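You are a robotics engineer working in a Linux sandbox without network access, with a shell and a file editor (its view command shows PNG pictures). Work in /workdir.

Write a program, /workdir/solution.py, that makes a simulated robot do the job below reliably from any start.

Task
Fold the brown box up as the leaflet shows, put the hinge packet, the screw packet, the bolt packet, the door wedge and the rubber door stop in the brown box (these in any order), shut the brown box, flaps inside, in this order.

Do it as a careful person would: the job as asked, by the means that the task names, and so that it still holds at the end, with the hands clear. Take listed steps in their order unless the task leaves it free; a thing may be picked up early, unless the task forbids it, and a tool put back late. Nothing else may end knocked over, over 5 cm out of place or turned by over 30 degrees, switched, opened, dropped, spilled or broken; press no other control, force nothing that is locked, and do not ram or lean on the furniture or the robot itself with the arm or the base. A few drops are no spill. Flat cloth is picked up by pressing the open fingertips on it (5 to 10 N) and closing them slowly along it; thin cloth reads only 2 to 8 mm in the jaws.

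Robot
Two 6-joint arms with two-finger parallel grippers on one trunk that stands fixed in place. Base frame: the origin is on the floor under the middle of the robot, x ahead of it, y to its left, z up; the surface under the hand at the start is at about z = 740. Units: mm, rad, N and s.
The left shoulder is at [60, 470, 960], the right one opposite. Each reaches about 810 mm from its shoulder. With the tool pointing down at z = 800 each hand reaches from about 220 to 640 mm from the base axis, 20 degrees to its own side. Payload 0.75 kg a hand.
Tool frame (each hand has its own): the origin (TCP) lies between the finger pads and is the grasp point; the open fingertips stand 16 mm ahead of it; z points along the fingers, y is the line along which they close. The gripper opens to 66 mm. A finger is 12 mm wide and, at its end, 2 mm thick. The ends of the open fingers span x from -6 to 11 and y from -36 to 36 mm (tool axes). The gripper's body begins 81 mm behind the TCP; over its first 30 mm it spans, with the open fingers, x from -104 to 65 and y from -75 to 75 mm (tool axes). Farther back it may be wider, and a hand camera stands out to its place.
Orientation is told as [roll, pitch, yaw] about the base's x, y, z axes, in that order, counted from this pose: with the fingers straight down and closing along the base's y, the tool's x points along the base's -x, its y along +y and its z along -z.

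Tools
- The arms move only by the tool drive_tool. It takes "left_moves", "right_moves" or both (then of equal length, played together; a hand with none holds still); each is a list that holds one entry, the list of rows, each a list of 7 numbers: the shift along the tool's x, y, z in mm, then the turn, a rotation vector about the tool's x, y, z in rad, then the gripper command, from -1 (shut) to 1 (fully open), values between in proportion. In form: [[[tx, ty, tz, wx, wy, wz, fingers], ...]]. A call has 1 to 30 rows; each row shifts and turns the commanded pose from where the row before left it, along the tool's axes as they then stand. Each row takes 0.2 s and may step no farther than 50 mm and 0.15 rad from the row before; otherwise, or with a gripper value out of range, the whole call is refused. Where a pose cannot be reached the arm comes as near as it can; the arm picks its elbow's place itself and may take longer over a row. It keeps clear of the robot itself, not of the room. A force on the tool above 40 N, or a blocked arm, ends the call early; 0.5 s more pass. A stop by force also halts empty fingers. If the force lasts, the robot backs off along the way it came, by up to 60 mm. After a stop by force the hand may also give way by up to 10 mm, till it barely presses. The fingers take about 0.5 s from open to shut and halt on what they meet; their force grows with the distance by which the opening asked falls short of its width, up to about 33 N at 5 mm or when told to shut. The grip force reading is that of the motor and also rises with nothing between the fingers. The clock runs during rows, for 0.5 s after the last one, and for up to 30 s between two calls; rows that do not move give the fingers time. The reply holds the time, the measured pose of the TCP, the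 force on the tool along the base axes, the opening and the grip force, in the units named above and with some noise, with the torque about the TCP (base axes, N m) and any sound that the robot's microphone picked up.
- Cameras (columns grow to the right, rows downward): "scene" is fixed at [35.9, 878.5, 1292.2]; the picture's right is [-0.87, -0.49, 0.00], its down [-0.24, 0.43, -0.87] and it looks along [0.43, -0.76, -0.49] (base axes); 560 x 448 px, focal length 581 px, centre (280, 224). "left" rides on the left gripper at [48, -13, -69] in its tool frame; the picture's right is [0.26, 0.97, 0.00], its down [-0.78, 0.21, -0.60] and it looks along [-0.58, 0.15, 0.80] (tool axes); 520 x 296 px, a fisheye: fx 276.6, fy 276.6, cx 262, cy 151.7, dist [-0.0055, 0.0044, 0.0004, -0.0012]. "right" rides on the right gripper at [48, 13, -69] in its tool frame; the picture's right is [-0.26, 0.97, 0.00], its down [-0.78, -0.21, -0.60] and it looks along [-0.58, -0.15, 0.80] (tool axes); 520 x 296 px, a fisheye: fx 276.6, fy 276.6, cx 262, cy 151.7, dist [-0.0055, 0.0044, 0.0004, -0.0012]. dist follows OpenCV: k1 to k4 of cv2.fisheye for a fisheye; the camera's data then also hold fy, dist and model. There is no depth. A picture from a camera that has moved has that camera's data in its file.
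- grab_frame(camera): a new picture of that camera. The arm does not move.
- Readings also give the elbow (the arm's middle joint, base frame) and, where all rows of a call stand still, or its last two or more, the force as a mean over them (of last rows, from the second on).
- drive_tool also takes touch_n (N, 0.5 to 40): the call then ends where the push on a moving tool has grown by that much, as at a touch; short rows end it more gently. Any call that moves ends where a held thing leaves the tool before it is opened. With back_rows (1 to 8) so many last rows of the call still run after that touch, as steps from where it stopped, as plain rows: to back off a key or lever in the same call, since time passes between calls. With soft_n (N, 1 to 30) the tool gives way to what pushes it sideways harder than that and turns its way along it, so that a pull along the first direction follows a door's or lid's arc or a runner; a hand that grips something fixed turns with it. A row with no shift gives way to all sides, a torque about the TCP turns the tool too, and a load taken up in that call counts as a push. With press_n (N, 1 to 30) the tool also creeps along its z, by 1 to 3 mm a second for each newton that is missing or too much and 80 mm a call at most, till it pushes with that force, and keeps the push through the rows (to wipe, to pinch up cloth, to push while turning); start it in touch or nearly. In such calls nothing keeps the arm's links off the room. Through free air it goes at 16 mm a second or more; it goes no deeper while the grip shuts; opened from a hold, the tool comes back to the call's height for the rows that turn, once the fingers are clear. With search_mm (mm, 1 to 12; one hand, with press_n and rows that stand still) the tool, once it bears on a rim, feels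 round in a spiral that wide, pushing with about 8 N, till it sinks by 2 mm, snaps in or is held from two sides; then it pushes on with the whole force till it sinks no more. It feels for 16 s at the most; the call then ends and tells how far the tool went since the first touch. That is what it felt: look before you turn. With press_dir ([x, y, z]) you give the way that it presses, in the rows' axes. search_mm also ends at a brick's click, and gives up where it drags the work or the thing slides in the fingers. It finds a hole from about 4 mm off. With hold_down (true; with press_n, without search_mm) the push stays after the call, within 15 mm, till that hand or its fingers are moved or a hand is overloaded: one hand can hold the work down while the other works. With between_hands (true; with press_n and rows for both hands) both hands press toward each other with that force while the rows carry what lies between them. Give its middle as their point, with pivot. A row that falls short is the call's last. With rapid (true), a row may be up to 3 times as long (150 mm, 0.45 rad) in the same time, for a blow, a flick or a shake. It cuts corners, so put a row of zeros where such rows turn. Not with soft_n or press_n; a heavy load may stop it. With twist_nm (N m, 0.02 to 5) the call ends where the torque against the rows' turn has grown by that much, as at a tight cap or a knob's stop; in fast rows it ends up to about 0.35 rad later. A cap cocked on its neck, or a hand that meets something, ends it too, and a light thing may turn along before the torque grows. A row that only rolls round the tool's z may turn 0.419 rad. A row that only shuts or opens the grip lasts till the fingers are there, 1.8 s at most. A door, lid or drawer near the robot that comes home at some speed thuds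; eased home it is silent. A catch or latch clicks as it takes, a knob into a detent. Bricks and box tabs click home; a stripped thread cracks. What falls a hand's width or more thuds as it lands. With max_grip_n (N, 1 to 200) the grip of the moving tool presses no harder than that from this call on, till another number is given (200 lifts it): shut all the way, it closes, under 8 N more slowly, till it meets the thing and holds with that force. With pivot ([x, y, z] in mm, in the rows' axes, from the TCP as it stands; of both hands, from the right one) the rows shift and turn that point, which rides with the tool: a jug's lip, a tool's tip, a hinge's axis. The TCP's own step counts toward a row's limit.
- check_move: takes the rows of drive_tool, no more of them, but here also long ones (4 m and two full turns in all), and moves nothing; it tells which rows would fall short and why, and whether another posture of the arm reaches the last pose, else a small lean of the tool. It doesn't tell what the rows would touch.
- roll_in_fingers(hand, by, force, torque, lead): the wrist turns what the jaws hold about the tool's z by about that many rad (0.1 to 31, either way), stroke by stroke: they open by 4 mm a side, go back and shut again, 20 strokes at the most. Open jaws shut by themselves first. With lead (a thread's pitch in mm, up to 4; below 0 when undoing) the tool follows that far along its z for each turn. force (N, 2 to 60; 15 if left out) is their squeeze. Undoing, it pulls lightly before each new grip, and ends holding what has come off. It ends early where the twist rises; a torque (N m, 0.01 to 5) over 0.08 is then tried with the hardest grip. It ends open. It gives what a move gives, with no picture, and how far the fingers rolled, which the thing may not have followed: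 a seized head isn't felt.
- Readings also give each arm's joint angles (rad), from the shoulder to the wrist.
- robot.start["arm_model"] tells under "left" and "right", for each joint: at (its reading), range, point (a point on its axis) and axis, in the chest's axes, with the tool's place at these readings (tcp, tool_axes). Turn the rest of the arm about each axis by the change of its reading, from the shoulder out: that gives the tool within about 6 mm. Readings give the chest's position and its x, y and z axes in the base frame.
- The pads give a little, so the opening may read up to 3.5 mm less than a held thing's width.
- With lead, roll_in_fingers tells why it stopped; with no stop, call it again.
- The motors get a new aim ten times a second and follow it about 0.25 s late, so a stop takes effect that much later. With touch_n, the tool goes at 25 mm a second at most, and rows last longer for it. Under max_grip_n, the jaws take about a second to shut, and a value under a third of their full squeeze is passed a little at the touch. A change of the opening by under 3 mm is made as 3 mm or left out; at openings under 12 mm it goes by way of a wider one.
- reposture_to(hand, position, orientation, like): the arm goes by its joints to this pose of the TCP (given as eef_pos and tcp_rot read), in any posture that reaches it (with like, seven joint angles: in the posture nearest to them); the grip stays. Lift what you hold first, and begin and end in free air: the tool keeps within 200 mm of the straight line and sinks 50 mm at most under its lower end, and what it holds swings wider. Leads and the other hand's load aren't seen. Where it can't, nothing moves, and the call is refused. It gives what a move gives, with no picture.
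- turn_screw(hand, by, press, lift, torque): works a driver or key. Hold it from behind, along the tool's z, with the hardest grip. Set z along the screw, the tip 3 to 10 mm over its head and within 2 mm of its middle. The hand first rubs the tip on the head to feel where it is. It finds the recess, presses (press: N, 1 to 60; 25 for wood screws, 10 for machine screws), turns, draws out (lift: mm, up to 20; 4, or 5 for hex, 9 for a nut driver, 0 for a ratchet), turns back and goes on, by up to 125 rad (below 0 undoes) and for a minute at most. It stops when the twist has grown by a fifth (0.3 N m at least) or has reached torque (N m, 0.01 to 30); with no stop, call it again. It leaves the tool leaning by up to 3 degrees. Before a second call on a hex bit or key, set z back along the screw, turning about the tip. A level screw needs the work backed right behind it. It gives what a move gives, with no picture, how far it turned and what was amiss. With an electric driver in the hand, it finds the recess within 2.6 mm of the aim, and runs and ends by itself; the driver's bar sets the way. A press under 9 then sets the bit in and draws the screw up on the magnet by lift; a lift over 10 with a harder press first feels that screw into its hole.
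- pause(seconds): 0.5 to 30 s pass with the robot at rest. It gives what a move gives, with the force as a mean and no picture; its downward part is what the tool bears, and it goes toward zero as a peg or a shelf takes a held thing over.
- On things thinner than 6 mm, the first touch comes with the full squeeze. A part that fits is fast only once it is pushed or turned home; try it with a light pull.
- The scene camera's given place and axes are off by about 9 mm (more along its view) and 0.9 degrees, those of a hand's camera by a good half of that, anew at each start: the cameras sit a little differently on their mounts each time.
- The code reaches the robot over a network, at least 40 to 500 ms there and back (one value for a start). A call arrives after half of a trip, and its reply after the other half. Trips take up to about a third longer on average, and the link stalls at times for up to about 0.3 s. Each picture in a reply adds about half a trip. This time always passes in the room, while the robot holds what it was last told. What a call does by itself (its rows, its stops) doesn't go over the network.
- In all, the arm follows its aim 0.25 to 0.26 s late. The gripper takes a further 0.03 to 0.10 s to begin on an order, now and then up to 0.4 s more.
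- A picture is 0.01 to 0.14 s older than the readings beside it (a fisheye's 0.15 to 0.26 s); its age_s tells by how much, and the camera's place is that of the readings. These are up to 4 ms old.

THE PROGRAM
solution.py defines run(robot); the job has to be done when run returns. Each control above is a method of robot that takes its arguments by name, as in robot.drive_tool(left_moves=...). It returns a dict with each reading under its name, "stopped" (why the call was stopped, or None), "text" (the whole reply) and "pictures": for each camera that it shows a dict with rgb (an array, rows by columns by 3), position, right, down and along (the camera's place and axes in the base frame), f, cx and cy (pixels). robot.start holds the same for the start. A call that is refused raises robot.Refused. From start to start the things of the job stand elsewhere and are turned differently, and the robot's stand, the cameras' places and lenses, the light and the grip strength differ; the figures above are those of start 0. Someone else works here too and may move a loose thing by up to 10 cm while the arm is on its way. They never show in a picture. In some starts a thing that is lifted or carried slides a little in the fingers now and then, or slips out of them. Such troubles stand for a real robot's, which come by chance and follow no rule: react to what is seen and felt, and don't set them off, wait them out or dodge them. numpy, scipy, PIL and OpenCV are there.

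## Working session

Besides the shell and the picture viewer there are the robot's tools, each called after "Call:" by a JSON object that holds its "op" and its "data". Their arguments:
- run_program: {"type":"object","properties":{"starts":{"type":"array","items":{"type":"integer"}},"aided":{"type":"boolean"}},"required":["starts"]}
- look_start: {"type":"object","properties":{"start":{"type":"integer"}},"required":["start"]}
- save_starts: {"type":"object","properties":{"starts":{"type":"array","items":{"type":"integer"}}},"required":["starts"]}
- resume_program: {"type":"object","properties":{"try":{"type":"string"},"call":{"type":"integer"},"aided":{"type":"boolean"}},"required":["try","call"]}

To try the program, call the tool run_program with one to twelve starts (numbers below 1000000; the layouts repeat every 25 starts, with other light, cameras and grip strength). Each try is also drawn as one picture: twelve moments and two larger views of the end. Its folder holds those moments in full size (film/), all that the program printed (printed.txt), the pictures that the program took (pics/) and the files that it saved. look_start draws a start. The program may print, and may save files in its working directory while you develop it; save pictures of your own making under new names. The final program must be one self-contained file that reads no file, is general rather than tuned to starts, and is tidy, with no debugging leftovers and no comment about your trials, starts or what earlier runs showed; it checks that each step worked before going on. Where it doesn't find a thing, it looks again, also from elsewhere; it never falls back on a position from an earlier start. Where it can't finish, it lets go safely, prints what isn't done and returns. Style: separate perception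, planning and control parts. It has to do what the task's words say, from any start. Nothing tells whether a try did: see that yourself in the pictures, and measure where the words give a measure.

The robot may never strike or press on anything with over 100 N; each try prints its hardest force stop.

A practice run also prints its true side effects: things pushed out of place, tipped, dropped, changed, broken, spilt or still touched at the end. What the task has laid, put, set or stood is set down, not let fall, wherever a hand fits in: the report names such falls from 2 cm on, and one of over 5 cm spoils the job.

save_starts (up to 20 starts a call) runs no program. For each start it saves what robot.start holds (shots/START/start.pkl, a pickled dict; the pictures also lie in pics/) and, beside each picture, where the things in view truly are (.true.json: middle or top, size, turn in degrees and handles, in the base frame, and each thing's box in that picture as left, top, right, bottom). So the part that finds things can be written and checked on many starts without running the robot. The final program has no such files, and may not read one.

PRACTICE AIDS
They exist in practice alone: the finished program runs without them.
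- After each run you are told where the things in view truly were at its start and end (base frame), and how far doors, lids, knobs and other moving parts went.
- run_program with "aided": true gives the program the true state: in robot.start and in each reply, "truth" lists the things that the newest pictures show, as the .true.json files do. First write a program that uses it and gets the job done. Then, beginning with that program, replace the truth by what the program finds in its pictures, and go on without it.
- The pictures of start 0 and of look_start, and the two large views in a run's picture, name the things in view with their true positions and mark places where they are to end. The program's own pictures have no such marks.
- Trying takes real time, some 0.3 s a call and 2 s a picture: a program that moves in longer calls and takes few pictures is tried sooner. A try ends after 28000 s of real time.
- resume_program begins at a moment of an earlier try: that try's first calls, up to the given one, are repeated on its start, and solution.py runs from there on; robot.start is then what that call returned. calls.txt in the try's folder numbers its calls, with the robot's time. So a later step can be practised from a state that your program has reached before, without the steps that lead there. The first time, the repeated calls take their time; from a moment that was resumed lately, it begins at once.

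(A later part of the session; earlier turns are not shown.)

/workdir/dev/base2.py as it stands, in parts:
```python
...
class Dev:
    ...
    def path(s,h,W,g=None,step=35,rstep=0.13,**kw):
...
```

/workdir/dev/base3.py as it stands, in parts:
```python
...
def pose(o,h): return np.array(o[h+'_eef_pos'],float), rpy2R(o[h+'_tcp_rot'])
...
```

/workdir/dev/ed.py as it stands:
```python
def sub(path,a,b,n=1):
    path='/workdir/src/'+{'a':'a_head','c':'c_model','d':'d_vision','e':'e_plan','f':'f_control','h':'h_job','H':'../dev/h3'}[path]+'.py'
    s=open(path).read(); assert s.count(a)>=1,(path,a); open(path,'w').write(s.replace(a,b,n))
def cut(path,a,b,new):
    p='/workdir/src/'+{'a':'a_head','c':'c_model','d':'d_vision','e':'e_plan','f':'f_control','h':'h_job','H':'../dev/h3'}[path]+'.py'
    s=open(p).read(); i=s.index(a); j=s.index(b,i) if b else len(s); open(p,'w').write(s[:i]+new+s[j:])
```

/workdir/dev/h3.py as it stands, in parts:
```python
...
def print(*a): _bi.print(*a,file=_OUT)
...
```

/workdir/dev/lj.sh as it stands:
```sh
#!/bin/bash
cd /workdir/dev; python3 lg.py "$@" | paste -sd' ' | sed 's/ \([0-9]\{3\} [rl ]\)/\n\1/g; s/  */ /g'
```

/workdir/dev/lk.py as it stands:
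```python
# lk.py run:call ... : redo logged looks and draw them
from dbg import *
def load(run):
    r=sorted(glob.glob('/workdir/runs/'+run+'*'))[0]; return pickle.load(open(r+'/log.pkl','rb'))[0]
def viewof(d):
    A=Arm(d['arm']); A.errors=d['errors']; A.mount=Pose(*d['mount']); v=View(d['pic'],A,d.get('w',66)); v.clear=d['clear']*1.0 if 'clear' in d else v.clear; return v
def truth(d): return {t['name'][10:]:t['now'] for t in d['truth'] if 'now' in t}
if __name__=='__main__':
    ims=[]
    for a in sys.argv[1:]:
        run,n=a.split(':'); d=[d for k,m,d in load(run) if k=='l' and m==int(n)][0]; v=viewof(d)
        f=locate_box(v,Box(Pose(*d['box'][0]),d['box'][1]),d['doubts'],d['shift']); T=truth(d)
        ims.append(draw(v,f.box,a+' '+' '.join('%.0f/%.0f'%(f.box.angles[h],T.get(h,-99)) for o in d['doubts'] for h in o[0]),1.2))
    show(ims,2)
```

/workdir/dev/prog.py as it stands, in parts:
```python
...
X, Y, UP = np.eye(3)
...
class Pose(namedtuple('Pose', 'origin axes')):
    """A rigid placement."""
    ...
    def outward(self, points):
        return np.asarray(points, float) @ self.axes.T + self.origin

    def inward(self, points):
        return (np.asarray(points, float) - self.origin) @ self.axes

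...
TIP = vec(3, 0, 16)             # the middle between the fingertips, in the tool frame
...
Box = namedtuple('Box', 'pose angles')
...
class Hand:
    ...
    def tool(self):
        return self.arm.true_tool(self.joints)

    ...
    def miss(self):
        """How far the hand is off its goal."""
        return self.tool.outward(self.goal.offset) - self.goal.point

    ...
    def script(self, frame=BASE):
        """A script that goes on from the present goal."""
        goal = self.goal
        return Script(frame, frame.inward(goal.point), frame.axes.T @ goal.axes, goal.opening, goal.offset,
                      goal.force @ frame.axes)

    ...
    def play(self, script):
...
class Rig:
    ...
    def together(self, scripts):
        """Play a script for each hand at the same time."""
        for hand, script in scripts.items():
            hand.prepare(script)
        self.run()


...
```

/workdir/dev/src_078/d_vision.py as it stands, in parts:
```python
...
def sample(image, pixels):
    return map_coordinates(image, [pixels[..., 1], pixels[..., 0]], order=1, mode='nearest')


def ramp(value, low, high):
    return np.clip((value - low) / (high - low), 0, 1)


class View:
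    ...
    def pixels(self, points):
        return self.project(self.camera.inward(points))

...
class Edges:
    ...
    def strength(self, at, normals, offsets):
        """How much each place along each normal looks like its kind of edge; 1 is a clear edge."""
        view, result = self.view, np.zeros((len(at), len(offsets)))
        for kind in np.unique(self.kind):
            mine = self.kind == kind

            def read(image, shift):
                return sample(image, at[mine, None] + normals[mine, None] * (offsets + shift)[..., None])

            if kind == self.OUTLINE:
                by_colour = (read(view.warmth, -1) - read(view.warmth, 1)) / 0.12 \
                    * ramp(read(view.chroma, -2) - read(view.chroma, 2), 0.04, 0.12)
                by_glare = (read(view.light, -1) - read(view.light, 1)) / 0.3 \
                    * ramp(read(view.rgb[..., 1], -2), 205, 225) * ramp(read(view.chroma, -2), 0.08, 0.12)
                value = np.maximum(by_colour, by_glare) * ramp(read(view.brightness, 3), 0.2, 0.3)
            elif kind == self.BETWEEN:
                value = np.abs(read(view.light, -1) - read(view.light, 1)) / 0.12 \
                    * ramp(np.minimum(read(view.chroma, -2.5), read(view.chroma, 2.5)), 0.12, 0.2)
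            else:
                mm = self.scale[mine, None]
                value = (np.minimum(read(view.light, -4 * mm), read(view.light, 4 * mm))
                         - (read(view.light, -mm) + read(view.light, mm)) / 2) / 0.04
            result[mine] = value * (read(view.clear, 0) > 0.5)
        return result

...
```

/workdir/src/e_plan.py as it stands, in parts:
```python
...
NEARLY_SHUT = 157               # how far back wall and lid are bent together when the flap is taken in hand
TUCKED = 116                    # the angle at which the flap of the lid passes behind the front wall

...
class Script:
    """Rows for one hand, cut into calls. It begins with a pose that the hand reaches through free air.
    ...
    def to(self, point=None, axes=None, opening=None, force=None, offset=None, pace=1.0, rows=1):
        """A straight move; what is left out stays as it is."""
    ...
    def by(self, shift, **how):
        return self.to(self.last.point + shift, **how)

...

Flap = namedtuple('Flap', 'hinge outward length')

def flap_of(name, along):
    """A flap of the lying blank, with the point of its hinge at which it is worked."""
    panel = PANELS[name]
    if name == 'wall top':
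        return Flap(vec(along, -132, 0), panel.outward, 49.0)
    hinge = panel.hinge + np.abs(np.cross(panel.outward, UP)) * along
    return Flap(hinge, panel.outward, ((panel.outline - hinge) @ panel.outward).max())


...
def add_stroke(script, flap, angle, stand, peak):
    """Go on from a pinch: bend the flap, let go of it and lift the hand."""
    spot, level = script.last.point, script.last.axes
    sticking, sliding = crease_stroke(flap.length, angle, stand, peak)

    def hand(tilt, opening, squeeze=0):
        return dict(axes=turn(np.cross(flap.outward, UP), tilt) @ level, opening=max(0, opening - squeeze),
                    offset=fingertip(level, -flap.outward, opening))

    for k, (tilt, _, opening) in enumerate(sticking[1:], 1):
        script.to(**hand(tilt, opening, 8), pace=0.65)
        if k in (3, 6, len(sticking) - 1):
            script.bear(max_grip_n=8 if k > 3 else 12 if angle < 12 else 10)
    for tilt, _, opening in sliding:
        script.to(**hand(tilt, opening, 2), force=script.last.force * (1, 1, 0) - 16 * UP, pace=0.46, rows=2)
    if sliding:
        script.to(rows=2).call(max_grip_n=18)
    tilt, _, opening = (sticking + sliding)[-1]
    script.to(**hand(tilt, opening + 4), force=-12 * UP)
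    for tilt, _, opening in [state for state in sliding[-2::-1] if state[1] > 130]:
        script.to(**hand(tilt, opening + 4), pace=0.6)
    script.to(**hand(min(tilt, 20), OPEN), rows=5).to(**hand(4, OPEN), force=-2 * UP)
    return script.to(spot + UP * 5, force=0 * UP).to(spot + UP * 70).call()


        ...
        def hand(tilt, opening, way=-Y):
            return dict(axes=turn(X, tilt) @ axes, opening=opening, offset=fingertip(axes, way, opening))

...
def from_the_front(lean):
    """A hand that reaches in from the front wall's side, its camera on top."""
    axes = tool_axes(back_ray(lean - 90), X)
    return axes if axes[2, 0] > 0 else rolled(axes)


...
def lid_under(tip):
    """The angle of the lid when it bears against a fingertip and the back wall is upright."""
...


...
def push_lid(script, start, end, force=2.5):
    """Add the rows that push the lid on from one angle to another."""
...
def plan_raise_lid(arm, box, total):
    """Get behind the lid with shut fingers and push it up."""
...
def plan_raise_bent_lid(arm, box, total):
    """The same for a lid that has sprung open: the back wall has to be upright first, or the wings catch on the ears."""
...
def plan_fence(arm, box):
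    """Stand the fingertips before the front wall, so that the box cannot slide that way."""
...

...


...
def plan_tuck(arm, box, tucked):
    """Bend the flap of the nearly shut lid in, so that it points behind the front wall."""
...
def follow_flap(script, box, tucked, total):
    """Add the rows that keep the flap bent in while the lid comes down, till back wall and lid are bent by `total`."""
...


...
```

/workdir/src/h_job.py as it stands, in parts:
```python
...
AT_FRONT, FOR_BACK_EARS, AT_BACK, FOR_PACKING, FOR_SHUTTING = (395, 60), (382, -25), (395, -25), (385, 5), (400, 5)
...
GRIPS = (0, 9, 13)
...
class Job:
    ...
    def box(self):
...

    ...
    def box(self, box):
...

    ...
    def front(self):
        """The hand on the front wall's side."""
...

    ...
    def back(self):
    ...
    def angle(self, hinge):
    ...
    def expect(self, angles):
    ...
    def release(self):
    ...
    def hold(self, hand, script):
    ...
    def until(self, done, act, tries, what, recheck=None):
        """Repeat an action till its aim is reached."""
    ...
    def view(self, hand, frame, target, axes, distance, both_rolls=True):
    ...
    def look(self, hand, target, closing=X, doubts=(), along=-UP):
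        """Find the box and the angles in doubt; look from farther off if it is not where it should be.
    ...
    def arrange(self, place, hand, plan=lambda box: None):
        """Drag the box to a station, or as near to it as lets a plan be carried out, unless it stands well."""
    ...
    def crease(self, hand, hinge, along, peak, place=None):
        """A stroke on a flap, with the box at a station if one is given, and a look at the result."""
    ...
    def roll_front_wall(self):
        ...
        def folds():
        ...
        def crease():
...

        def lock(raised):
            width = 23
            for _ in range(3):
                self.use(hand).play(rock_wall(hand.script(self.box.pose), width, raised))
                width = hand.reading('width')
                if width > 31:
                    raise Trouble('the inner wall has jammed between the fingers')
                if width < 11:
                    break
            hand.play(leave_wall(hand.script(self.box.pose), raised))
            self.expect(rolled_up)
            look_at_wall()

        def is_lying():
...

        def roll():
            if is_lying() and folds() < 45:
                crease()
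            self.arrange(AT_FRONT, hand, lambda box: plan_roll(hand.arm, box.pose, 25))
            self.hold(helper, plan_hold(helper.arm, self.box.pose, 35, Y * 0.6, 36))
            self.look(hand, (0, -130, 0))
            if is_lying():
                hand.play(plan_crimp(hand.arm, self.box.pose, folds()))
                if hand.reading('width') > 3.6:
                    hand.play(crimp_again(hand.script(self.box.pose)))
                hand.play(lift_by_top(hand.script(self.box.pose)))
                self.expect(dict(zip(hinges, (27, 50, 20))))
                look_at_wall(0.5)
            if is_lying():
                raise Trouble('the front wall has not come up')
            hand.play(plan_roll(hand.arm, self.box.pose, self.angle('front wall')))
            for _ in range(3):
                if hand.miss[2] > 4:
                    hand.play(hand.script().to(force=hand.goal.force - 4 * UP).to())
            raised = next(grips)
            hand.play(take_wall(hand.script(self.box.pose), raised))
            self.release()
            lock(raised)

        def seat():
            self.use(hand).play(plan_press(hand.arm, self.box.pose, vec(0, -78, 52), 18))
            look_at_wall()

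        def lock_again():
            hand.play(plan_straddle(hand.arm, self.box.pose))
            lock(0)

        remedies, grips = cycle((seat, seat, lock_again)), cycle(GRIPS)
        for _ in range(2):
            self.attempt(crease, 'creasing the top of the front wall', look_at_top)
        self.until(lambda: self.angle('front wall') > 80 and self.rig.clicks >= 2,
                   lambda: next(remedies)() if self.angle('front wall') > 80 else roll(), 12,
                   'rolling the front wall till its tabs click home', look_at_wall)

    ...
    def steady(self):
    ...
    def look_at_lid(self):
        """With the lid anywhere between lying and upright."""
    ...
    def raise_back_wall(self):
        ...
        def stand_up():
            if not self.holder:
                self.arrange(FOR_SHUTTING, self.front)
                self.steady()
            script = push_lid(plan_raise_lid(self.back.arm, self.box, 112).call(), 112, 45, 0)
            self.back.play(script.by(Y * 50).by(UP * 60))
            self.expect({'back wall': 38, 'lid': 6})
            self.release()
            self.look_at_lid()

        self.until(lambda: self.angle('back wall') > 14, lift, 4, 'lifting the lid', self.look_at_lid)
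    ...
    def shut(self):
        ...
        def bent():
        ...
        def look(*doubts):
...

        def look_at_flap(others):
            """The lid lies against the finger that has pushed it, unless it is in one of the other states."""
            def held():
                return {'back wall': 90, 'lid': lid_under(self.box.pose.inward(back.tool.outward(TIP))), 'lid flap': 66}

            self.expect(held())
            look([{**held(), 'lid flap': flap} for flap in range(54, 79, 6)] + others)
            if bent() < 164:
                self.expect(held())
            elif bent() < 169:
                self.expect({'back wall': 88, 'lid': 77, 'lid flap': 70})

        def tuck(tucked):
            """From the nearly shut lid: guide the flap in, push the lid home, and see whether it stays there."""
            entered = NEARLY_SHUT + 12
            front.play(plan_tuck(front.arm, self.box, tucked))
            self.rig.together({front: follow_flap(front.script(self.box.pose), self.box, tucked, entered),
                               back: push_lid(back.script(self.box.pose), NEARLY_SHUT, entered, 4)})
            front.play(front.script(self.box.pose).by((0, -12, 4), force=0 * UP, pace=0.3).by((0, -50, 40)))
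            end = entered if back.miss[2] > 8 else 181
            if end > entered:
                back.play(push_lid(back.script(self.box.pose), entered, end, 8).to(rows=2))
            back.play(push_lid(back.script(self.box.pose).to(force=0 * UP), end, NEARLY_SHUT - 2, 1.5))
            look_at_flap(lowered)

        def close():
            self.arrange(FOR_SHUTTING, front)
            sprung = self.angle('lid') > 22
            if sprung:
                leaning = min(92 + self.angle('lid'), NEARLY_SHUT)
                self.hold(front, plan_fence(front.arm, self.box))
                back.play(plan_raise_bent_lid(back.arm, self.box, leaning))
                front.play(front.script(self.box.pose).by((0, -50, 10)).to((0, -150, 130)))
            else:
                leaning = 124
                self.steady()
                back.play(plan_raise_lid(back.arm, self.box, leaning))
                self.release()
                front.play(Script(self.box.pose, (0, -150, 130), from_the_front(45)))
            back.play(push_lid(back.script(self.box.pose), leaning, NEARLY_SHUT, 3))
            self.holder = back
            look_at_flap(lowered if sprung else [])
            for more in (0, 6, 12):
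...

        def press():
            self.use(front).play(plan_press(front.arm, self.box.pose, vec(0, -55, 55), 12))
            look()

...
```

```bash
cd /workdir; head -c 1200 runs/079_start73/calls.txt; ls runs/079_start73 runs/079_start73/pics | head -20; sed -n 264,326p src/e_plan.py; dev/lj.sh 079_start73 174 238 lr | cut -c1-130; cd dev; python lk.py 079_start73:181 079_start73:188 079_start73:213 079_start73:225
```

```text
1 2.4 s drive_tool
2 5.5 s drive_tool
3 5.7 s grab_frame
4 23.4 s drive_tool
5 23.6 s grab_frame
6 28.8 s drive_tool
7 28.9 s grab_frame
8 32.8 s drive_tool
9 33.0 s grab_frame
10 37.4 s drive_tool
11 37.5 s grab_frame
12 42.2 s drive_tool
13 42.4 s grab_frame
14 46.0 s drive_tool
15 46.2 s grab_frame
16 50.7 s drive_tool
17 50.9 s grab_frame
18 54.7 s drive_tool
19 54.9 s grab_frame
20 62.3 s drive_tool
21 65.6 s drive_tool
22 65.8 s grab_frame
23 74.7 s drive_tool
24 74.9 s grab_frame
25 79.8 s drive_tool
26 80.0 s grab_frame
27 85.0 s drive_tool
28 85.2 s grab_frame
29 90.3 s drive_tool
30 90.5 s grab_frame
31 96.4 s drive_tool
32 96.6 s grab_frame
33 102.0 s drive_tool
34 102.2 s grab_frame
35 106.8 s drive_tool
36 107.0 s grab_frame
37 110.8 s drive_tool
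38 111.0 s grab_frame
39 121.5 s drive_tool
40 123.0 s drive_tool
41 123.2 s grab_frame
42 125.0 s drive_tool
43 126.5 s drive_tool
44 126.7 s grab_frame
45 128.6 s drive_tool
46 131.8 s drive_tool
47 132.0 s grab_frame
48 136.1 s drive_tool
49 139.8 s drive_tool
50 141.3 s drive_tool
51 144.1 s drive_tool
52 144.2 s grab_frame
53 147.8 s drive_tool
54 150.1 s drive_tool
55 150.3 s grab_frame
56 152.2 s drive_tool
57 152.4 s gruns/079_start73:
calls.txt
film
film.png
log.pkl
out.txt
pics
printed.txt
solution.py

runs/079_start73/pics:
000_left.json
000_left.png
000_right.json
000_right.png
000_scene.json
000_scene.png
004_left.json
004_left.png
007_left.json


def plan_hold(arm, frame, y, away, opening=OPEN):
    """Press the card onto the table with a hand that leans away, its camera toward the other hand."""
    spot = vec(0, y, 2 * CARD)
    axes = tool_axes(-UP - away, X)
    axes = axes if axes[:, 0] @ away < 0 else rolled(axes)

    def write(axes):
        script = Script(frame, spot + UP * 90, axes, opening, TIP + X * 4).ease_to(spot + UP * 18)
        return script.to(spot, force=-2 * UP, pace=0.15).to(force=-15 * UP).to().call()

    return choose(arm, write, swung(axes, 16), both_rolls=False)


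def plan_overbend(arm, frame, flap, angle):
    """Sweep a standing wall as far inward as it goes, with the outer finger."""
    hinge, radius, peak = flap.hinge + UP * CARD, 42, 146

    def ray(bend):
        return flap.outward * cos(bend) + UP * sin(bend)

    def contact(bend):
        if bend >= 90:
            return hinge + ray(bend) * radius - ray(bend + 90) * CARD
        return hinge + ray(bend) * flap.length - ray(bend + 90) * CARD - UP * (flap.length - radius)

    def write(axes):
        beside = contact(angle) + flap.outward * 10
        script = Script(frame, beside + UP * 50, axes, offset=fingertip(axes, flap.outward, OPEN - 2))
        script.ease_to(beside + UP * 22).to(beside, pace=0.35).to(contact(angle), pace=0.17)
        for bend in np.linspace(angle, peak, int((peak - angle) / 6) + 2)[1:]:
            script.to(contact(bend), force=ray(bend + 90) * 5.5 * min(1, (bend - angle) / 50))
        script.to(force=-flap.outward * 6 - UP * 14).bear().to(force=-flap.outward * 9 - UP * 22).to().bear()
        script.to(force=-flap.outward * 10 - UP * 26).to(rows=2).call().to(force=ray(peak + 90) * 4, rows=3)
        for bend in np.linspace(peak, 105, 6)[1:]:
            script.to(contact(bend), force=0 * UP)
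        return script.to(contact(95) + flap.outward * 12).by(UP * 50).call()

    return choose(arm, write, swung(tool_axes(-UP, flap.outward), 40))


def plan_ear(arm, box, side, end, peak):
    """Pinch an ear of a standing side, swing it in beyond its place and bring it back."""
    name = sided('back ear' if end > 0 else 'front ear', side)
    hinge = vec(side * (SIDE_X + 32 * cos(box.angles[sided('side', side)])), end * EAR_Y, 33)
    angle = box.angles.get(name, 0)
    angle = angle if angle > 0 else min(0, angle + 14)          # the open fingers take in a slightly splayed ear

    def write(axes):
        def at(bend):
            return hinge + turn(UP, bend * side * end) @ Y * end * 38, turn(UP, max(bend, bend / 4) * side * end) @ axes

        point, entry = at(angle)
        script = Script(box.pose, point + UP * 60, entry, 40).ease_to(point + UP * 32).to(point, pace=0.4).grip()
        for bend in np.linspace(angle, peak, int((peak - angle) / 7.5) + 2)[1:]:
            script.to(*at(bend))
        script.to(rows=2).call()
        for bend in np.linspace(peak, 88, 12)[1:]:
            script.to(*at(bend))
        return script.to(opening=30, rows=3).by(UP * 60).call()

    return choose(arm, write, leaned(arm, box.pose, hinge, tool_axes(-UP, X), 3, 3))
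174 look [368. 52.6 743.1] -177 {}
175 l [63 -29 66] [129 -29 66] z[-0 -0] F[-1 2 2] w65.9 g0 r [-31 156 5] [35 156 5] z[-0 -22] F[2 3 22] w65.9 g0 
176 l [4 -29 31] [70 -30 30] z[-1 -1] F[8 -5 18] w65.9 g1 r [-31 156 5] [35 156 5] z[-0 -22] F[2 2 21] w65.9 g0 
177 l [2 -29 28] [68 -30 27] z[-1 -0] F[8 0 23] w65.9 g0 r [-31 156 5] [35 156 5] z[-0 -22] F[1 3 21] w65.9 g0 
178 l [1 -29 26] [67 -30 25] z[-1 -0] F[11 -2 27] w65.9 g1 r [-31 156 5] [35 156 5] z[-0 -22] F[1 2 21] w65.9 g0 
179 l [50 -30 94] [116 -30 94] z[-0 -1] F[-1 -0 -4] w65.9 g0 r [-31 156 5] [35 156 5] z[-0 -22] F[2 3 22] w65.9 g0 
180 l [-4 -92 176] [62 -92 176] z[-0 -1] F[-1 2 -3] w65.9 g0 r [-31 156 5] [35 156 5] z[-0 -22] F[2 3 23] w65.9 g0 
181 look [370.4 51.8 740.6] -177 {'right side': 88, 'right front ear': -16, 'right back ear': -15}
182 l [-132 -29 62] [-66 -29 62] z[0 -0] F[-1 1 2] w65.9 g0 r [-30 155 5] [36 155 5] z[0 -22] F[2 4 22] w65.9 g0 
183 l [-77 -34 29] [-11 -33 29] z[0 0] F[-8 -1 9] w65.9 g0 r [-30 155 5] [36 155 5] z[-0 -22] F[1 2 22] w65.9 g0 
184 l [-73 -35 26] [-8 -34 27] z[0 0] F[-11 1 17] w65.9 g0 r [-29 154 5] [37 155 5] z[0 -22] F[1 3 21] w65.9 g0 
185 l [-72 -35 25] [-6 -34 26] z[1 -0] F[-18 6 20] w65.9 g0 r [-29 154 5] [37 154 5] z[0 -22] F[3 3 22] w65.9 g0 
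186 l [-117 -32 90] [-51 -31 91] z[0 -0] F[1 -0 -4] w65.9 g0 r [-29 154 5] [37 155 5] z[0 -22] F[1 3 22] w65.9 g0 
187 l [-8 -96 170] [58 -95 170] z[0 0] F[-6 6 -0] w65.9 g0 r [-29 154 5] [37 155 5] z[0 -22] F[2 3 21] w65.9 g0 
188 look [367.9 52.2 740.1] -177 {'left side': 86, 'left front ear': -12, 'left back ear': -12}
189 l [-10 -96 170] [56 -96 171] z[0 0] F[-5 5 0] w65.9 g0 r [-32 166 71] [34 165 71] z[-0 -22] F[-5 -3 -3] w65.9 g0 
190 l [9 -382 227] [13 -316 227] z[0 -0] F[-5 1 1] w65.9 g0 r [-31 167 71] [35 166 71] z[-0 -22] F[-3 -2 -2] w65.9 g0 
191 l [10 -382 227] [14 -317 226] z[0 -0] F[-5 1 0] w65.9 g0 r [128 1 64] [84 1 65] z[-2 0] F[-0 0 2] w44.2 g0 
192 l [11 -383 226] [14 -317 226] z[0 -0] F[-3 1 -0] w65.9 g0 r [110 3 24] [108 3 24] z[-1 1] F[2 5 3] w1.9 g28 
193 l [11 -383 227] [14 -317 226] z[0 -0] F[-3 1 -0] w65.9 g0 r [119 70 91] [75 72 92] z[-1 0] F[1 -1 -3] w43.8 g0 
194 l [11 -383 227] [15 -317 226] z[0 -0] F[-2 1 -0] w65.9 g0 r [57 239 173] [-9 243 173] z[0 0] F[-4 -5 -2] w65.6 g0 
195 look [381.8 -23.1 739.7] 180 {}
196 l [47 -457 227] [46 -391 226] z[0 -0] F[-2 1 -1] w65.9 g0 r [38 345 230] [39 410 230] z[0 0] F[-5 -2 1] w65.6 g0 
197 l [33 -41 17] [-33 -41 17] z[0 21] F[-1 1 3] w65.9 g0 r [39 345 230] [40 410 230] z[0 0] F[-4 -2 0] w65.6 g0 
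198 l [32 -41 18] [-34 -41 18] z[0 21] F[5 -6 2] w65.9 g0 r [39 345 230] [40 410 230] z[0 0] F[-4 -1 0] w65.6 g0 
199 l [31 -38 7] [-35 -39 6] z[0 22] F[5 -7 22] w65.9 g0 r [40 345 229] [40 410 230] z[0 0] F[-4 -2 -1] w65.6 g0 
200 l [31 -38 7] [-35 -39 6] z[0 22] F[5 -6 22] w65.9 g0 r [57 134 183] [-8 135 183] z[0 -1] F[5 6 -2] w65.6 g0 
201 look [382.9 -25.1 738.2] 180 {}
202 l [32 -40 7] [-34 -40 6] z[0 22] F[4 -5 22] w65.9 g0 r [89 117 63] [129 117 63] z[-0 0] F[-0 -0 3] w40.0 g0 
203 l [32 -40 7] [-34 -40 6] z[0 22] F[4 -5 22] w65.9 g1 r [109 118 29] [111 118 29] z[-0 0] F[-2 -1 3] w1.9 g28 
204 l [32 -38 7] [-34 -39 6] z[-0 22] F[4 -3 21] w65.9 g0 r [97 39 30] [94 40 30] z[-0 -1] F[-7 -11 -4] w2.6 g28 
205 l [32 -38 7] [-34 -39 6] z[-0 22] F[3 -4 21] w65.9 g0 r [69 65 91] [70 95 91] z[0 0] F[-1 0 -3] w30.4 g0 
206 l [32 -38 7] [-34 -39 6] z[-0 22] F[2 -4 21] w65.9 g0 r [59 134 182] [-7 134 182] z[0 -0] F[-1 -1 -3] w65.9 g0 
207 look [384.3 -27.6 738. ] -180 {'right back ear': 85}
208 l [33 -41 7] [-33 -41 6] z[0 22] F[3 -3 21] w65.9 g0 r [-88 116 61] [-129 116 61] z[0 -0] F[-1 -1 2] w40.3 g0 
209 l [33 -41 7] [-33 -41 6] z[0 22] F[2 -3 21] w65.9 g0 r [-104 118 27] [-106 118 26] z[1 0] F[6 3 2] w1.9 g28 
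210 l [33 -41 7] [-33 -41 6] z[0 22] F[2 -2 20] w65.9 g0 r [-93 37 27] [-89 38 27] z[1 0] F[13 10 1] w3.5 g28 
211 l [33 -41 7] [-33 -41 6] z[0 22] F[2 -2 21] w65.9 g0 r [-70 63 91] [-71 93 91] z[0 -0] F[-1 -1 -3] w29.8 g0 
212 l [33 -41 7] [-33 -41 6] z[0 22] F[1 -3 21] w65.9 g0 r [58 135 181] [-8 135 181] z[0 -0] F[-5 -4 -0] w65.9 g0 
213 look [383.4 -26.9 736.9] -180 {'left back ear': 84}
214 l [34 -52 69] [-32 -52 70] z[-0 21] F[-7 6 -3] w65.9 g0 r [57 136 181] [-9 136 181] z[0 -0] F[-4 -5 -0] w65.9 g0 
215 l [35 -53 70] [-31 -54 70] z[0 21] F[-4 5 -2] w65.9 g0 r [42 341 231] [42 407 231] z[0 0] F[-5 -2 0] w65.9 g0 
216 l [85 0 61] [129 1 60] z[-2 0] F[0 2 2] w43.8 g0 r [43 341 230] [43 407 231] z[1 0] F[-4 -1 -0] w65.9 g0 
217 l [107 -2 22] [109 -2 22] z[-2 -0] F[-2 1 4] w1.9 g28 r [43 341 230] [43 407 231] z[1 0] F[-3 -0 1] w65.9 g0 
218 l [77 -86 90] [120 -87 89] z[-2 -0] F[1 -1 -4] w43.8 g0 r [43 341 230] [43 407 230] z[1 0] F[-2 -2 -1] w65.9 g0 
219 l [-16 -170 171] [50 -170 171] z[0 -0] F[0 0 -4] w65.9 g0 r [43 341 230] [44 407 230] z[1 0] F[-2 0 0] w65.9 g0 
220 look [389.7 55.8 739.6] 179 {}
221 l [59 -373 228] [58 -307 228] z[0 -0] F[-5 2 1] w65.9 g0 r [42 425 230] [41 491 230] z[1 0] F[-2 -1 -1] w65.9 g0 
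222 l [59 -374 228] [58 -308 228] z[0 -0] F[-4 1 -0] w65.9 g0 r [-33 155 19] [33 155 20] z[0 -21] F[-1 -0 3] w65.9 g0 
223 l [60 -374 228] [59 -308 228] z[0 -0] F[-5 2 0] w65.9 g0 r [-33 154 5] [32 154 5] z[0 -22] F[5 4 22] w65.6 g0 
224 l [-5 -134 182] [61 -134 182] z[0 0] F[5 -5 -1] w65.9 g0 r [-33 154 4] [32 154 5] z[0 -22] F[5 3 22] w65.6 g0 
225 look [390.6 59. 740.5] 179 {}
226 l [131 -116 65] [91 -117 64] z[0 0] F[-1 0 2] w40.0 g0 r [-32 157 4] [33 157 5] z[0 -22] F[4 3 23] w65.6 g0 
227 l [110 -117 32] [107 -117 32] z[-0 0] F[-4 1 1] w2.2 g28 r [-32 157 5] [34 157 5] z[0 -22] F[4 4 21] w65.6 g0 
228 l [94 -38 34] [97 -38 34] z[-1 1] F[-6 9 -6] w2.9 g28 r [-32 156 5] [34 156 5] z[0 -22] F[3 3 21] w65.6 g0 
229 l [71 -96 91] [70 -66 91] z[0 0] F[1 -1 -3] w29.8 g0 r [-32 156 5] [34 156 5] z[0 -22] F[3 3 21] w65.6 g0 
230 l [-4 -132 183] [62 -133 183] z[-0 0] F[1 0 -3] w65.9 g0 r [-32 156 5] [34 156 5] z[0 -22] F[3 3 22] w65.6 g0 
231 look [389.4 60.9 740.3] 179 {'right front ear': 99}
232 l [-129 -114 65] [-89 -115 65] z[-0 0] F[-2 1 2] w40.3 g0 r [-33 158 5] [33 158 5] z[0 -22] F[4 3 22] w65.6 g0 
233 l [-108 -118 30] [-106 -118 30] z[0 -0] F[-2 1 2] w1.9 g28 r [-32 158 5] [33 158 5] z[0 -22] F[2 2 20] w65.6 g0 
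234 l [-92 -38 30] [-95 -38 30] z[1 -1] F[12 -7 1] w3.2 g28 r [-33 158 5] [33 158 5] z[0 -22] F[1 3 21] w65.6 g0 
235 l [-71 -95 91] [-70 -65 91] z[0 -0] F[0 -1 -3] w29.8 g0 r [-33 158 5] [33 158 5] z[0 -22] F[3 4 22] w65.6 g0 
236 l [-6 -135 182] [59 -136 182] z[0 -0] F[-5 5 -0] w65.6 g0 r [-33 158 5] [33 158 5] z[0 -22] F[2 4 21] w65.6 g0 
237 look [388.8 59.5 741.1] 179 {'left front ear': 56}
238 l [-87 -115 65] [-65 -82 66] z[0 0] F[-1 2 2] w39.7 g0 r [-33 156 5] [33 156 5] z[0 -22] F[2 2 22] w65.6 g0 
```

View /workdir/v/a.png

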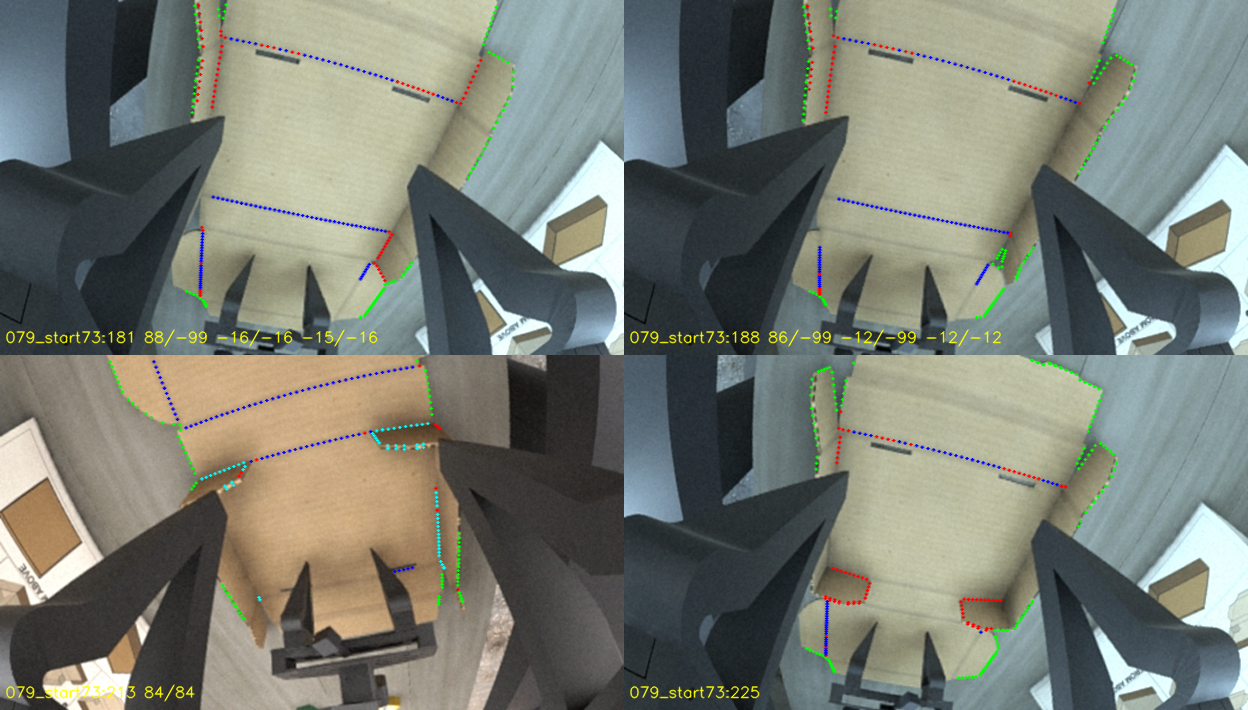

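```bash
cd /workdir; sed -n 1,83p src/d_vision.py; cd dev; cat > t30.py <<'E'
from lk import *
import glob
for r in sorted(glob.glob('/workdir/runs/07[789]_*')):
    name=r.split('/')[-1]; L=[(m,d) for k,m,d in load(name) if k=='l']; out=[]
    for arm in set(str(d['pic'].get('cx'))+str(d['pic']['f']) for m,d in L):
        ds=[d for m,d in L if str(d['pic'].get('cx'))+str(d['pic']['f'])==arm]
        d=ds[min(len(ds)-1,8)]; v=viewof(d); b=Box(Pose(*d['box'][0]),d['box'][1])
        px=v.pixels(b.pose.outward(np.array([(x,y,2) for x in range(-80,81,10) for y in range(-60,61,10)])))
        ok=sample(v.clear,px)>0.5; c=sample(v.chroma,px)[ok]
        cl=v.chroma[(v.clear>0.5)&(v.brightness>0.3)]
        out.append('card %.2f all %s'%(np.median(c),np.round(np.percentile(cl,(10,30,50,90)),2)))
    print(name,' | '.join(out))
E
timeout 200 python t30.py
```

```text
# ======================================================================================
# Perception
# ======================================================================================

def stated_camera(picture):
    u, _, v = np.linalg.svd(np.column_stack([picture[axis] for axis in ('right', 'down', 'along')]))
    return Pose(vec(*picture['position']), u @ v)


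def sample(image, pixels):
    return map_coordinates(image, [pixels[..., 1], pixels[..., 0]], order=1, mode='nearest')


def ramp(value, low, high):
    return np.clip((value - low) / (high - low), 0, 1)


class View:
    """One picture of a hand camera and where it was taken from."""

    def __init__(self, picture, arm, opening=OPEN):
        self.arm, self.lens, self.opening = arm, picture, opening
        self.joints = arm.inverse(stated_camera(picture).then(arm.mount.inverse()))
        self.camera = arm.true_camera(self.joints)
        self.clear = self._beside_fingers(picture['rgb'].shape[:2], opening)
        rgb = picture['rgb'].astype(np.float32)
        red, blue = rgb[..., 0], rgb[..., 2]
        overexposed = ramp(red - max(240, np.percentile(red, 98)), -11, -3)
        red += overexposed * np.maximum(0, np.minimum(1.4 * blue - red, 1.2 * (red - blue)))
        self.rgb = cv2.GaussianBlur(rgb, (0, 0), 0.7)
        self.grey = self.rgb.mean(2)
        warmth = self.rgb[..., 0] - self.rgb[..., 2]
        level = np.median(self.grey[warmth >= np.percentile(warmth, 92)])
        self.brightness = self.grey / level
        self.warmth = warmth / level
        self.chroma = warmth / (self.grey + 0.35 * level)
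        self.light = np.log(self.brightness + 0.05)

    def tool_pixels(self, points):
        return self.project(self.arm.mount.nudged(self.arm.errors[10:]).inward(points))

    def _beside_fingers(self, shape, opening):
        """1 where the picture is not hidden by the hand's own fingers, else 0."""
        back = np.linspace(0, 78, 7)[:, None]
        outline = np.vstack([(vec(8.2, 0, 16) + back * vec(0.255, 0.3, -1))[::-1],
                             vec(-2, 0, 16) + back * vec(-0.18, 0, -1), vec(0, 30, -75)]) + Y * opening / 2
        hidden = np.zeros(shape, np.uint8)
        for sign in (1, -1):
            cv2.fillPoly(hidden, [np.int32(self.tool_pixels(outline * [1, sign, 1]))], 1)
        return np.pad(1.0 - cv2.dilate(hidden, np.ones((13, 13)))[4:-4, 4:-4], 4)

    def hide(self, tool, opening):
        """Leave out what lies behind the other hand, whose tool has this pose."""
        def layer(z, x0, x1, y):
            return [(x, side, z) for x in np.linspace(x0, x1, 4) for side in (y, -y)]

        fingers = layer(16, -8, 13, opening / 2 + 4) + layer(-81, -22, 32, opening / 2 + 34)
        for part in (fingers, layer(-60, -125, 105, 60) + layer(-81, -30, 30, 85) + layer(-230, -60, 60, 50)):
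            points = self.camera.inward(tool.outward(part))
            points = points[points[:, 2] > 0]
            if len(points) > 2:
                cv2.fillConvexPoly(self.clear, cv2.convexHull(np.int32(self.project(points))), 0)

    def project(self, points):
        """Pixels of points given in the camera's frame."""
        radius = np.hypot(points[..., 0], points[..., 1]) + 1e-9
        angle = np.arctan2(radius, points[..., 2])
        bent = angle * np.polyval([*self.lens['dist'][::-1], 1], angle ** 2)
        return points[..., :2] * (self.lens['f'] * bent / radius)[..., None] + (self.lens['cx'], self.lens['cy'])

    def pixels(self, points):
        return self.project(self.camera.inward(points))

    def on_plane(self, pixels, height):
        """Where the rays of these pixels meet a level plane."""
        flat = (np.asarray(pixels, float) - (self.lens['cx'], self.lens['cy'])) / self.lens['f']
        bent = np.linalg.norm(flat, axis=-1, keepdims=True) + 1e-9
        angle = bent / np.polyval([*self.lens['dist'][::-1], 1], bent ** 2)
        rays = np.concatenate([flat / bent * np.sin(angle), np.cos(angle)], -1) @ self.camera.axes.T
        return self.camera.origin + rays * (height - self.camera.origin[2]) / np.minimum(rays[..., 2:], -1e-3)


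077_start31 card 0.29 all [0.05 0.06 0.08 0.29]
077_start34 card 0.27 all [0.03 0.05 0.08 0.28]
077_start47 card 0.29 all [0.07 0.07 0.08 0.3 ]
077_start50 card 0.31 all [0.07 0.08 0.12 0.32]
077_start51 card 0.27 all [0.04 0.05 0.07 0.28]
077_start52 card 0.16 all [-0.05 -0.04 -0.01  0.17]
077_start55 card 0.33 all [0.1  0.11 0.15 0.34]
077_start58 card 0.33 all [0.09 0.1  0.12 0.33]
077_start62 card 0.25 all [0.02 0.12 0.14 0.32]
077_start66 card 0.32 all [0.1  0.1  0.12 0.33]
077_start68 card 0.28 all [0.08 0.09 0.1  0.31]
077_start74 card 0.29 all [0.05 0.07 0.08 0.29]
078_start52 card 0.16 all [-0.06 -0.04  0.06  0.18]
078_start53 card 0.25 all [0.04 0.06 0.08 0.27]
078_start54 card 0.24 all [0.04 0.05 0.06 0.26]
078_start57 card 0.32 all [0.   0.09 0.1  0.32]
078_start60 card 0.28 all [0.04 0.06 0.22 0.29]
078_start61 card 0.31 all [0.07 0.08 0.1  0.31]
078_start62 card 0.28 all [0.09 0.12 0.14 0.32]
078_start63 card 0.27 all [0.04 0.05 0.06 0.28]
078_start64 card 0.23 all [0.   0.02 0.03 0.24]
078_start65 card 0.35 all [0.11 0.12 0.17 0.35]
078_start67 card 0.36 all [0.07 0.15 0.18 0.37]
078_start69 card 0.24 all [0.01 0.06 0.11 0.25]
079_start31 card 0.29 all [0.05 0.06 0.08 0.29]
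079_start52 card 0.16 all [-0.06 -0.04  0.03  0.17]
079_start60 card 0.28 all [0.04 0.06 0.22 0.29]
079_start61 card 0.31 all [0.07 0.08 0.1  0.31]
079_start64 card 0.24 all [0.   0.02 0.03 0.24]
079_start70 card 0.26 all [0.04 0.04 0.06 0.26]
079_start71 card 0.24 all [0.   0.02 0.06 0.25]
079_start73 card 0.11 all [-0.12 -0.11 -0.08  0.11]
079_start74 card 0.28 all [0.06 0.07 0.17 0.29]
079_start79 card 0.32 all [0.08 0.09 0.1  0.32]
079_start80 card 0.30 all [0.07 0.08 0.1  0.31]
079_start88 card 0.25 all [0.02 0.03 0.05 0.26]
```

```bash
cd /workdir; cp -r src dev/src_079; cat > dev/p80.py <<'E'
import sys; sys.path.insert(0,'dev')
from ed import *
# colour cast
sub('d',"""        level = np.median(self.grey[warmth >= np.percentile(warmth, 92)])
""","""        warmest = warmth >= np.percentile(warmth, 92)
        level = np.median(self.grey[warmest])
""")
sub('d',"""        self.light = np.log(self.brightness + 0.05)
""","""        cast = 1.35 * max(0, 0.27 - np.median(self.chroma[warmest]))         # of a camera in which the card looks pale
        self.tint = (warmth + cast * self.grey) / (self.grey + 0.35 * level)
        self.light = np.log(self.brightness + 0.05)
""")
sub('d',"ramp(read(view.chroma, -2), 0.08, 0.12)","ramp(read(view.tint, -2), 0.08, 0.12)")
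sub('d',"np.minimum(read(view.chroma, -2.5), read(view.chroma, 2.5))","np.minimum(read(view.tint, -2.5), read(view.tint, 2.5))")
# strokes on the wall top
sub('e',"Flap = namedtuple('Flap', 'hinge outward length')","Flap = namedtuple('Flap', 'hinge outward length double')       # `double`: it has two creases side by side")
sub('e',"panel.outward, 49.0)","panel.outward, 49.0, True)")
sub('e',"((panel.outline - hinge) @ panel.outward).max())","((panel.outline - hinge) @ panel.outward).max(), False)")
sub('e','''    """Go on from a pinch: bend the flap, let go of it and lift the hand."""
''','''    """Go on from a pinch: bend the flap, let go of it and lift the hand.

    A double crease is pushed less toward the end, where a push along the flap would bend the outer crease.
    """
''')
sub('e',"""        script.to(**hand(tilt, opening, 8), pace=0.65)
""","""        script.to(**hand(tilt, opening, 8), force=script.last.force * (UP if flap.double and k > 4 else 1), pace=0.65)
""")
sub('e',"TUCKED = 116  ","TUCKED = 106  ")
sub('h',"""        def roll():
            if is_lying() and folds() < 45:
                crease()
""","""        def roll():
            if is_lying() and folds() < next(least_folds):
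                crease()
""")
sub('h',"""            lock(raised)

        def seat():""","""            lock(raised)
            if raised and self.angle('front wall') > 80:
                seat()

        def seat():""")
sub('h',"""        remedies, grips = cycle((seat, seat, lock_again)), cycle(GRIPS)
""","""        remedies, grips, least_folds = cycle((seat, seat, lock_again)), cycle(GRIPS), cycle((12, 45))
""")
cut('h',"        def look_at_flap(others):","        def press():",'''        def held():
            """The angles while the lid lies against the finger that has pushed it."""
            return {'back wall': 90, 'lid': lid_under(self.box.pose.inward(back.tool.outward(TIP))), 'lid flap': 66}

        def hold_lid():
            """Find the box anew, and let the lid come back if it is too low for its flap to swing in."""
            self.expect(held())
            look([{**held(), 'lid flap': flap} for flap in range(54, 79, 6)])
            aim = 2 * NEARLY_SHUT - 90 - held()['lid']
            if aim < NEARLY_SHUT - 3:
                back.play(push_lid(back.script(self.box.pose), aim, aim, 1.5))
            self.expect(held())

        def tuck(tucked):
            """From the nearly shut lid: guide the flap in, push the lid home unless it jams, and let go of it."""
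            entered = NEARLY_SHUT + 12
            front.play(plan_tuck(front.arm, self.box, tucked))
            self.rig.together({front: follow_flap(front.script(self.box.pose), self.box, tucked, entered),
                               back: push_lid(back.script(self.box.pose), NEARLY_SHUT, entered, 4)})
            front.play(front.script(self.box.pose).by((0, -12, 4), force=0 * UP, pace=0.3).by((0, -50, 40)))
            end = entered if back.miss[2] > 8 else 181
            if end > entered:
                back.play(push_lid(back.script(self.box.pose), entered, end, 8).to(rows=2))
            back.play(push_lid(back.script(self.box.pose).to(force=0 * UP), end, NEARLY_SHUT - 2, 1.5))
            back.play(back.script().by(UP * 70, force=0 * UP))

        def close():
            self.arrange(FOR_SHUTTING, front)
            lodged = bent() > 160                       # with the flap's edge on the front wall
            if self.angle('lid') > 22:
                leaning = min(92 + self.angle('lid'), NEARLY_SHUT)
                self.hold(front, plan_fence(front.arm, self.box))
                back.play(plan_raise_bent_lid(back.arm, self.box, leaning))
                front.play(front.script(self.box.pose).by((0, -50, 10)).to((0, -150, 130)))
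            else:
                leaning = 124
                self.steady()
                back.play(plan_raise_lid(back.arm, self.box, leaning))
                self.release()
                front.play(Script(self.box.pose, (0, -150, 130), from_the_front(45)))
            back.play(push_lid(back.script(self.box.pose), leaning, NEARLY_SHUT, 3))
            self.holder = back
            if lodged:
                self.expect({'back wall': 88, 'lid': 77, 'lid flap': 70})
            else:
                hold_lid()
            tuck(next(tucks))
            self.holder = None
            self.expect({'back wall': 88, 'lid': 90, 'lid flap': 88})
            look()

''')
sub('h',"""        self.look_at_lid()
        self.until(lambda: bent() > 172.5, lambda: press() if bent() > 168 else close(), 5,""","""        tucks = cycle((TUCKED, TUCKED + 8, TUCKED - 8))
        self.look_at_lid()
        self.until(lambda: bent() > 172.5, lambda: press() if bent() > 168 else close(), 8,""")
E
cat dev/ed.py; python dev/p80.py; sed -n 17,80p src/e_plan.py; sed -n '/def shut/,/---- The fittings/p' src/h_job.py | tail -32; ./mk.sh; grep -n "DEBUG\|opening" src/d_vision.py
```

```text
def sub(path,a,b,n=1):
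    path='/workdir/src/'+{'a':'a_head','c':'c_model','d':'d_vision','e':'e_plan','f':'f_control','h':'h_job','H':'../dev/h3'}[path]+'.py'
    s=open(path).read(); assert s.count(a)>=1,(path,a); open(path,'w').write(s.replace(a,b,n))
def cut(path,a,b,new):
    p='/workdir/src/'+{'a':'a_head','c':'c_model','d':'d_vision','e':'e_plan','f':'f_control','h':'h_job','H':'../dev/h3'}[path]+'.py'
    s=open(p).read(); i=s.index(a); j=s.index(b,i) if b else len(s); open(p,'w').write(s[:i]+new+s[j:])
class Script:
    """Rows for one hand, cut into calls. It begins with a pose that the hand reaches through free air.

    Each row puts the point `offset` of the tool at `point` and has it push with `force`.
    They are given in the script's frame and kept in the base frame.
    """

    def __init__(self, frame, point, axes, opening=OPEN, offset=TIP, force=(0, 0, 0)):
        self.frame, self.steps = frame, []
        self._add(Goal(vec(*point), axes, vec(*offset), vec(*force), opening))

    def _add(self, goal):
        self.last, frame = goal, self.frame
        self.steps.append(goal._replace(point=frame.outward(goal.point), axes=frame.axes @ goal.axes,
                                        force=frame.axes @ goal.force))

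    def to(self, point=None, axes=None, opening=None, force=None, offset=None, pace=1.0, rows=1):
        """A straight move; what is left out stays as it is."""
        old = self.last
        new = Goal(*(was if wanted is None else np.array(wanted, float)
                     for was, wanted in zip(old, (point, axes, offset, force, opening))))
        twist = rotvec_of(old.axes.T @ new.axes)
        length = max(np.linalg.norm(new.point - old.point), np.linalg.norm(new.offset - old.offset))
        count = int(np.ceil(max(rows, length / (35 * pace), np.linalg.norm(twist) / (0.131 * pace),
                                np.linalg.norm(new.force - old.force) / 4) - 0.05))
        for u in np.arange(1, count + 1) / count:
            self._add(Goal(*(a + (b - a) * u for a, b in zip(old, new)))._replace(axes=old.axes @ rotation(twist * u)))
        return self

    def by(self, shift, **how):
        return self.to(self.last.point + shift, **how)

    def grip(self):
        return self.to(opening=0, rows=3).to(rows=2).call()

    def call(self, **options):
        self.steps.append(Call(None, options))
        return self

    def settle(self):
        """End the call and correct the hand's aim by where it has come to rest, which is in free air."""
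        self.steps.append(Call('place', {}))
        return self

    def ease_to(self, point):
        """A move that ends slowly, after which the aim is corrected."""
        way = self.last.point - point
        return self.to(point + unit(way) * min(12, np.linalg.norm(way) / 2)).to(point, rows=3).settle()

    def bear(self, **options):
        """End the call and correct the hand's downward push by the force that it feels."""
        self.steps.append(Call('force', options))
        return self

    @property
    def goals(self):
        return [step for step in self.steps if isinstance(step, Goal)]


# ---- What the arms can reach

GRIPPER_BODY = np.array([(x, y * s, -81.0) for x, y in ((20, 75), (-20, 75), (65, 35), (-104, 30)) for s in (1, -1)])
JOINT_MARGIN = vec(0.05, 0.02, 0.05, 0.08, 0.08, 0.08)

            lodged = bent() > 160                       # with the flap's edge on the front wall
            if self.angle('lid') > 22:
                leaning = min(92 + self.angle('lid'), NEARLY_SHUT)
                self.hold(front, plan_fence(front.arm, self.box))
                back.play(plan_raise_bent_lid(back.arm, self.box, leaning))
                front.play(front.script(self.box.pose).by((0, -50, 10)).to((0, -150, 130)))
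            else:
                leaning = 124
                self.steady()
                back.play(plan_raise_lid(back.arm, self.box, leaning))
                self.release()
                front.play(Script(self.box.pose, (0, -150, 130), from_the_front(45)))
            back.play(push_lid(back.script(self.box.pose), leaning, NEARLY_SHUT, 3))
            self.holder = back
            if lodged:
                self.expect({'back wall': 88, 'lid': 77, 'lid flap': 70})
            else:
                hold_lid()
            tuck(next(tucks))
            self.holder = None
            self.expect({'back wall': 88, 'lid': 90, 'lid flap': 88})
            look()

        def press():
            self.use(front).play(plan_press(front.arm, self.box.pose, vec(0, -55, 55), 12))
            look()

        tucks = cycle((TUCKED, TUCKED + 8, TUCKED - 8))
        self.look_at_lid()
        self.until(lambda: bent() > 172.5, lambda: press() if bent() > 168 else close(), 8, 'shutting the lid', look)

    # ---- The fittings
22:    def __init__(self, picture, arm, opening=OPEN):
23:        self.arm, self.lens, self.opening = arm, picture, opening
26:        self.clear = self._beside_fingers(picture['rgb'].shape[:2], opening)
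46:    def _beside_fingers(self, shape, opening):
50:                             vec(-2, 0, 16) + back * vec(-0.18, 0, -1), vec(0, 30, -75)]) + Y * opening / 2
56:    def hide(self, tool, opening):
61:        fingers = layer(16, -8, 13, opening / 2 + 4) + layer(-81, -22, 32, opening / 2 + 34)
407:    DEBUG.append(misfit)
420:DEBUG=[]
```

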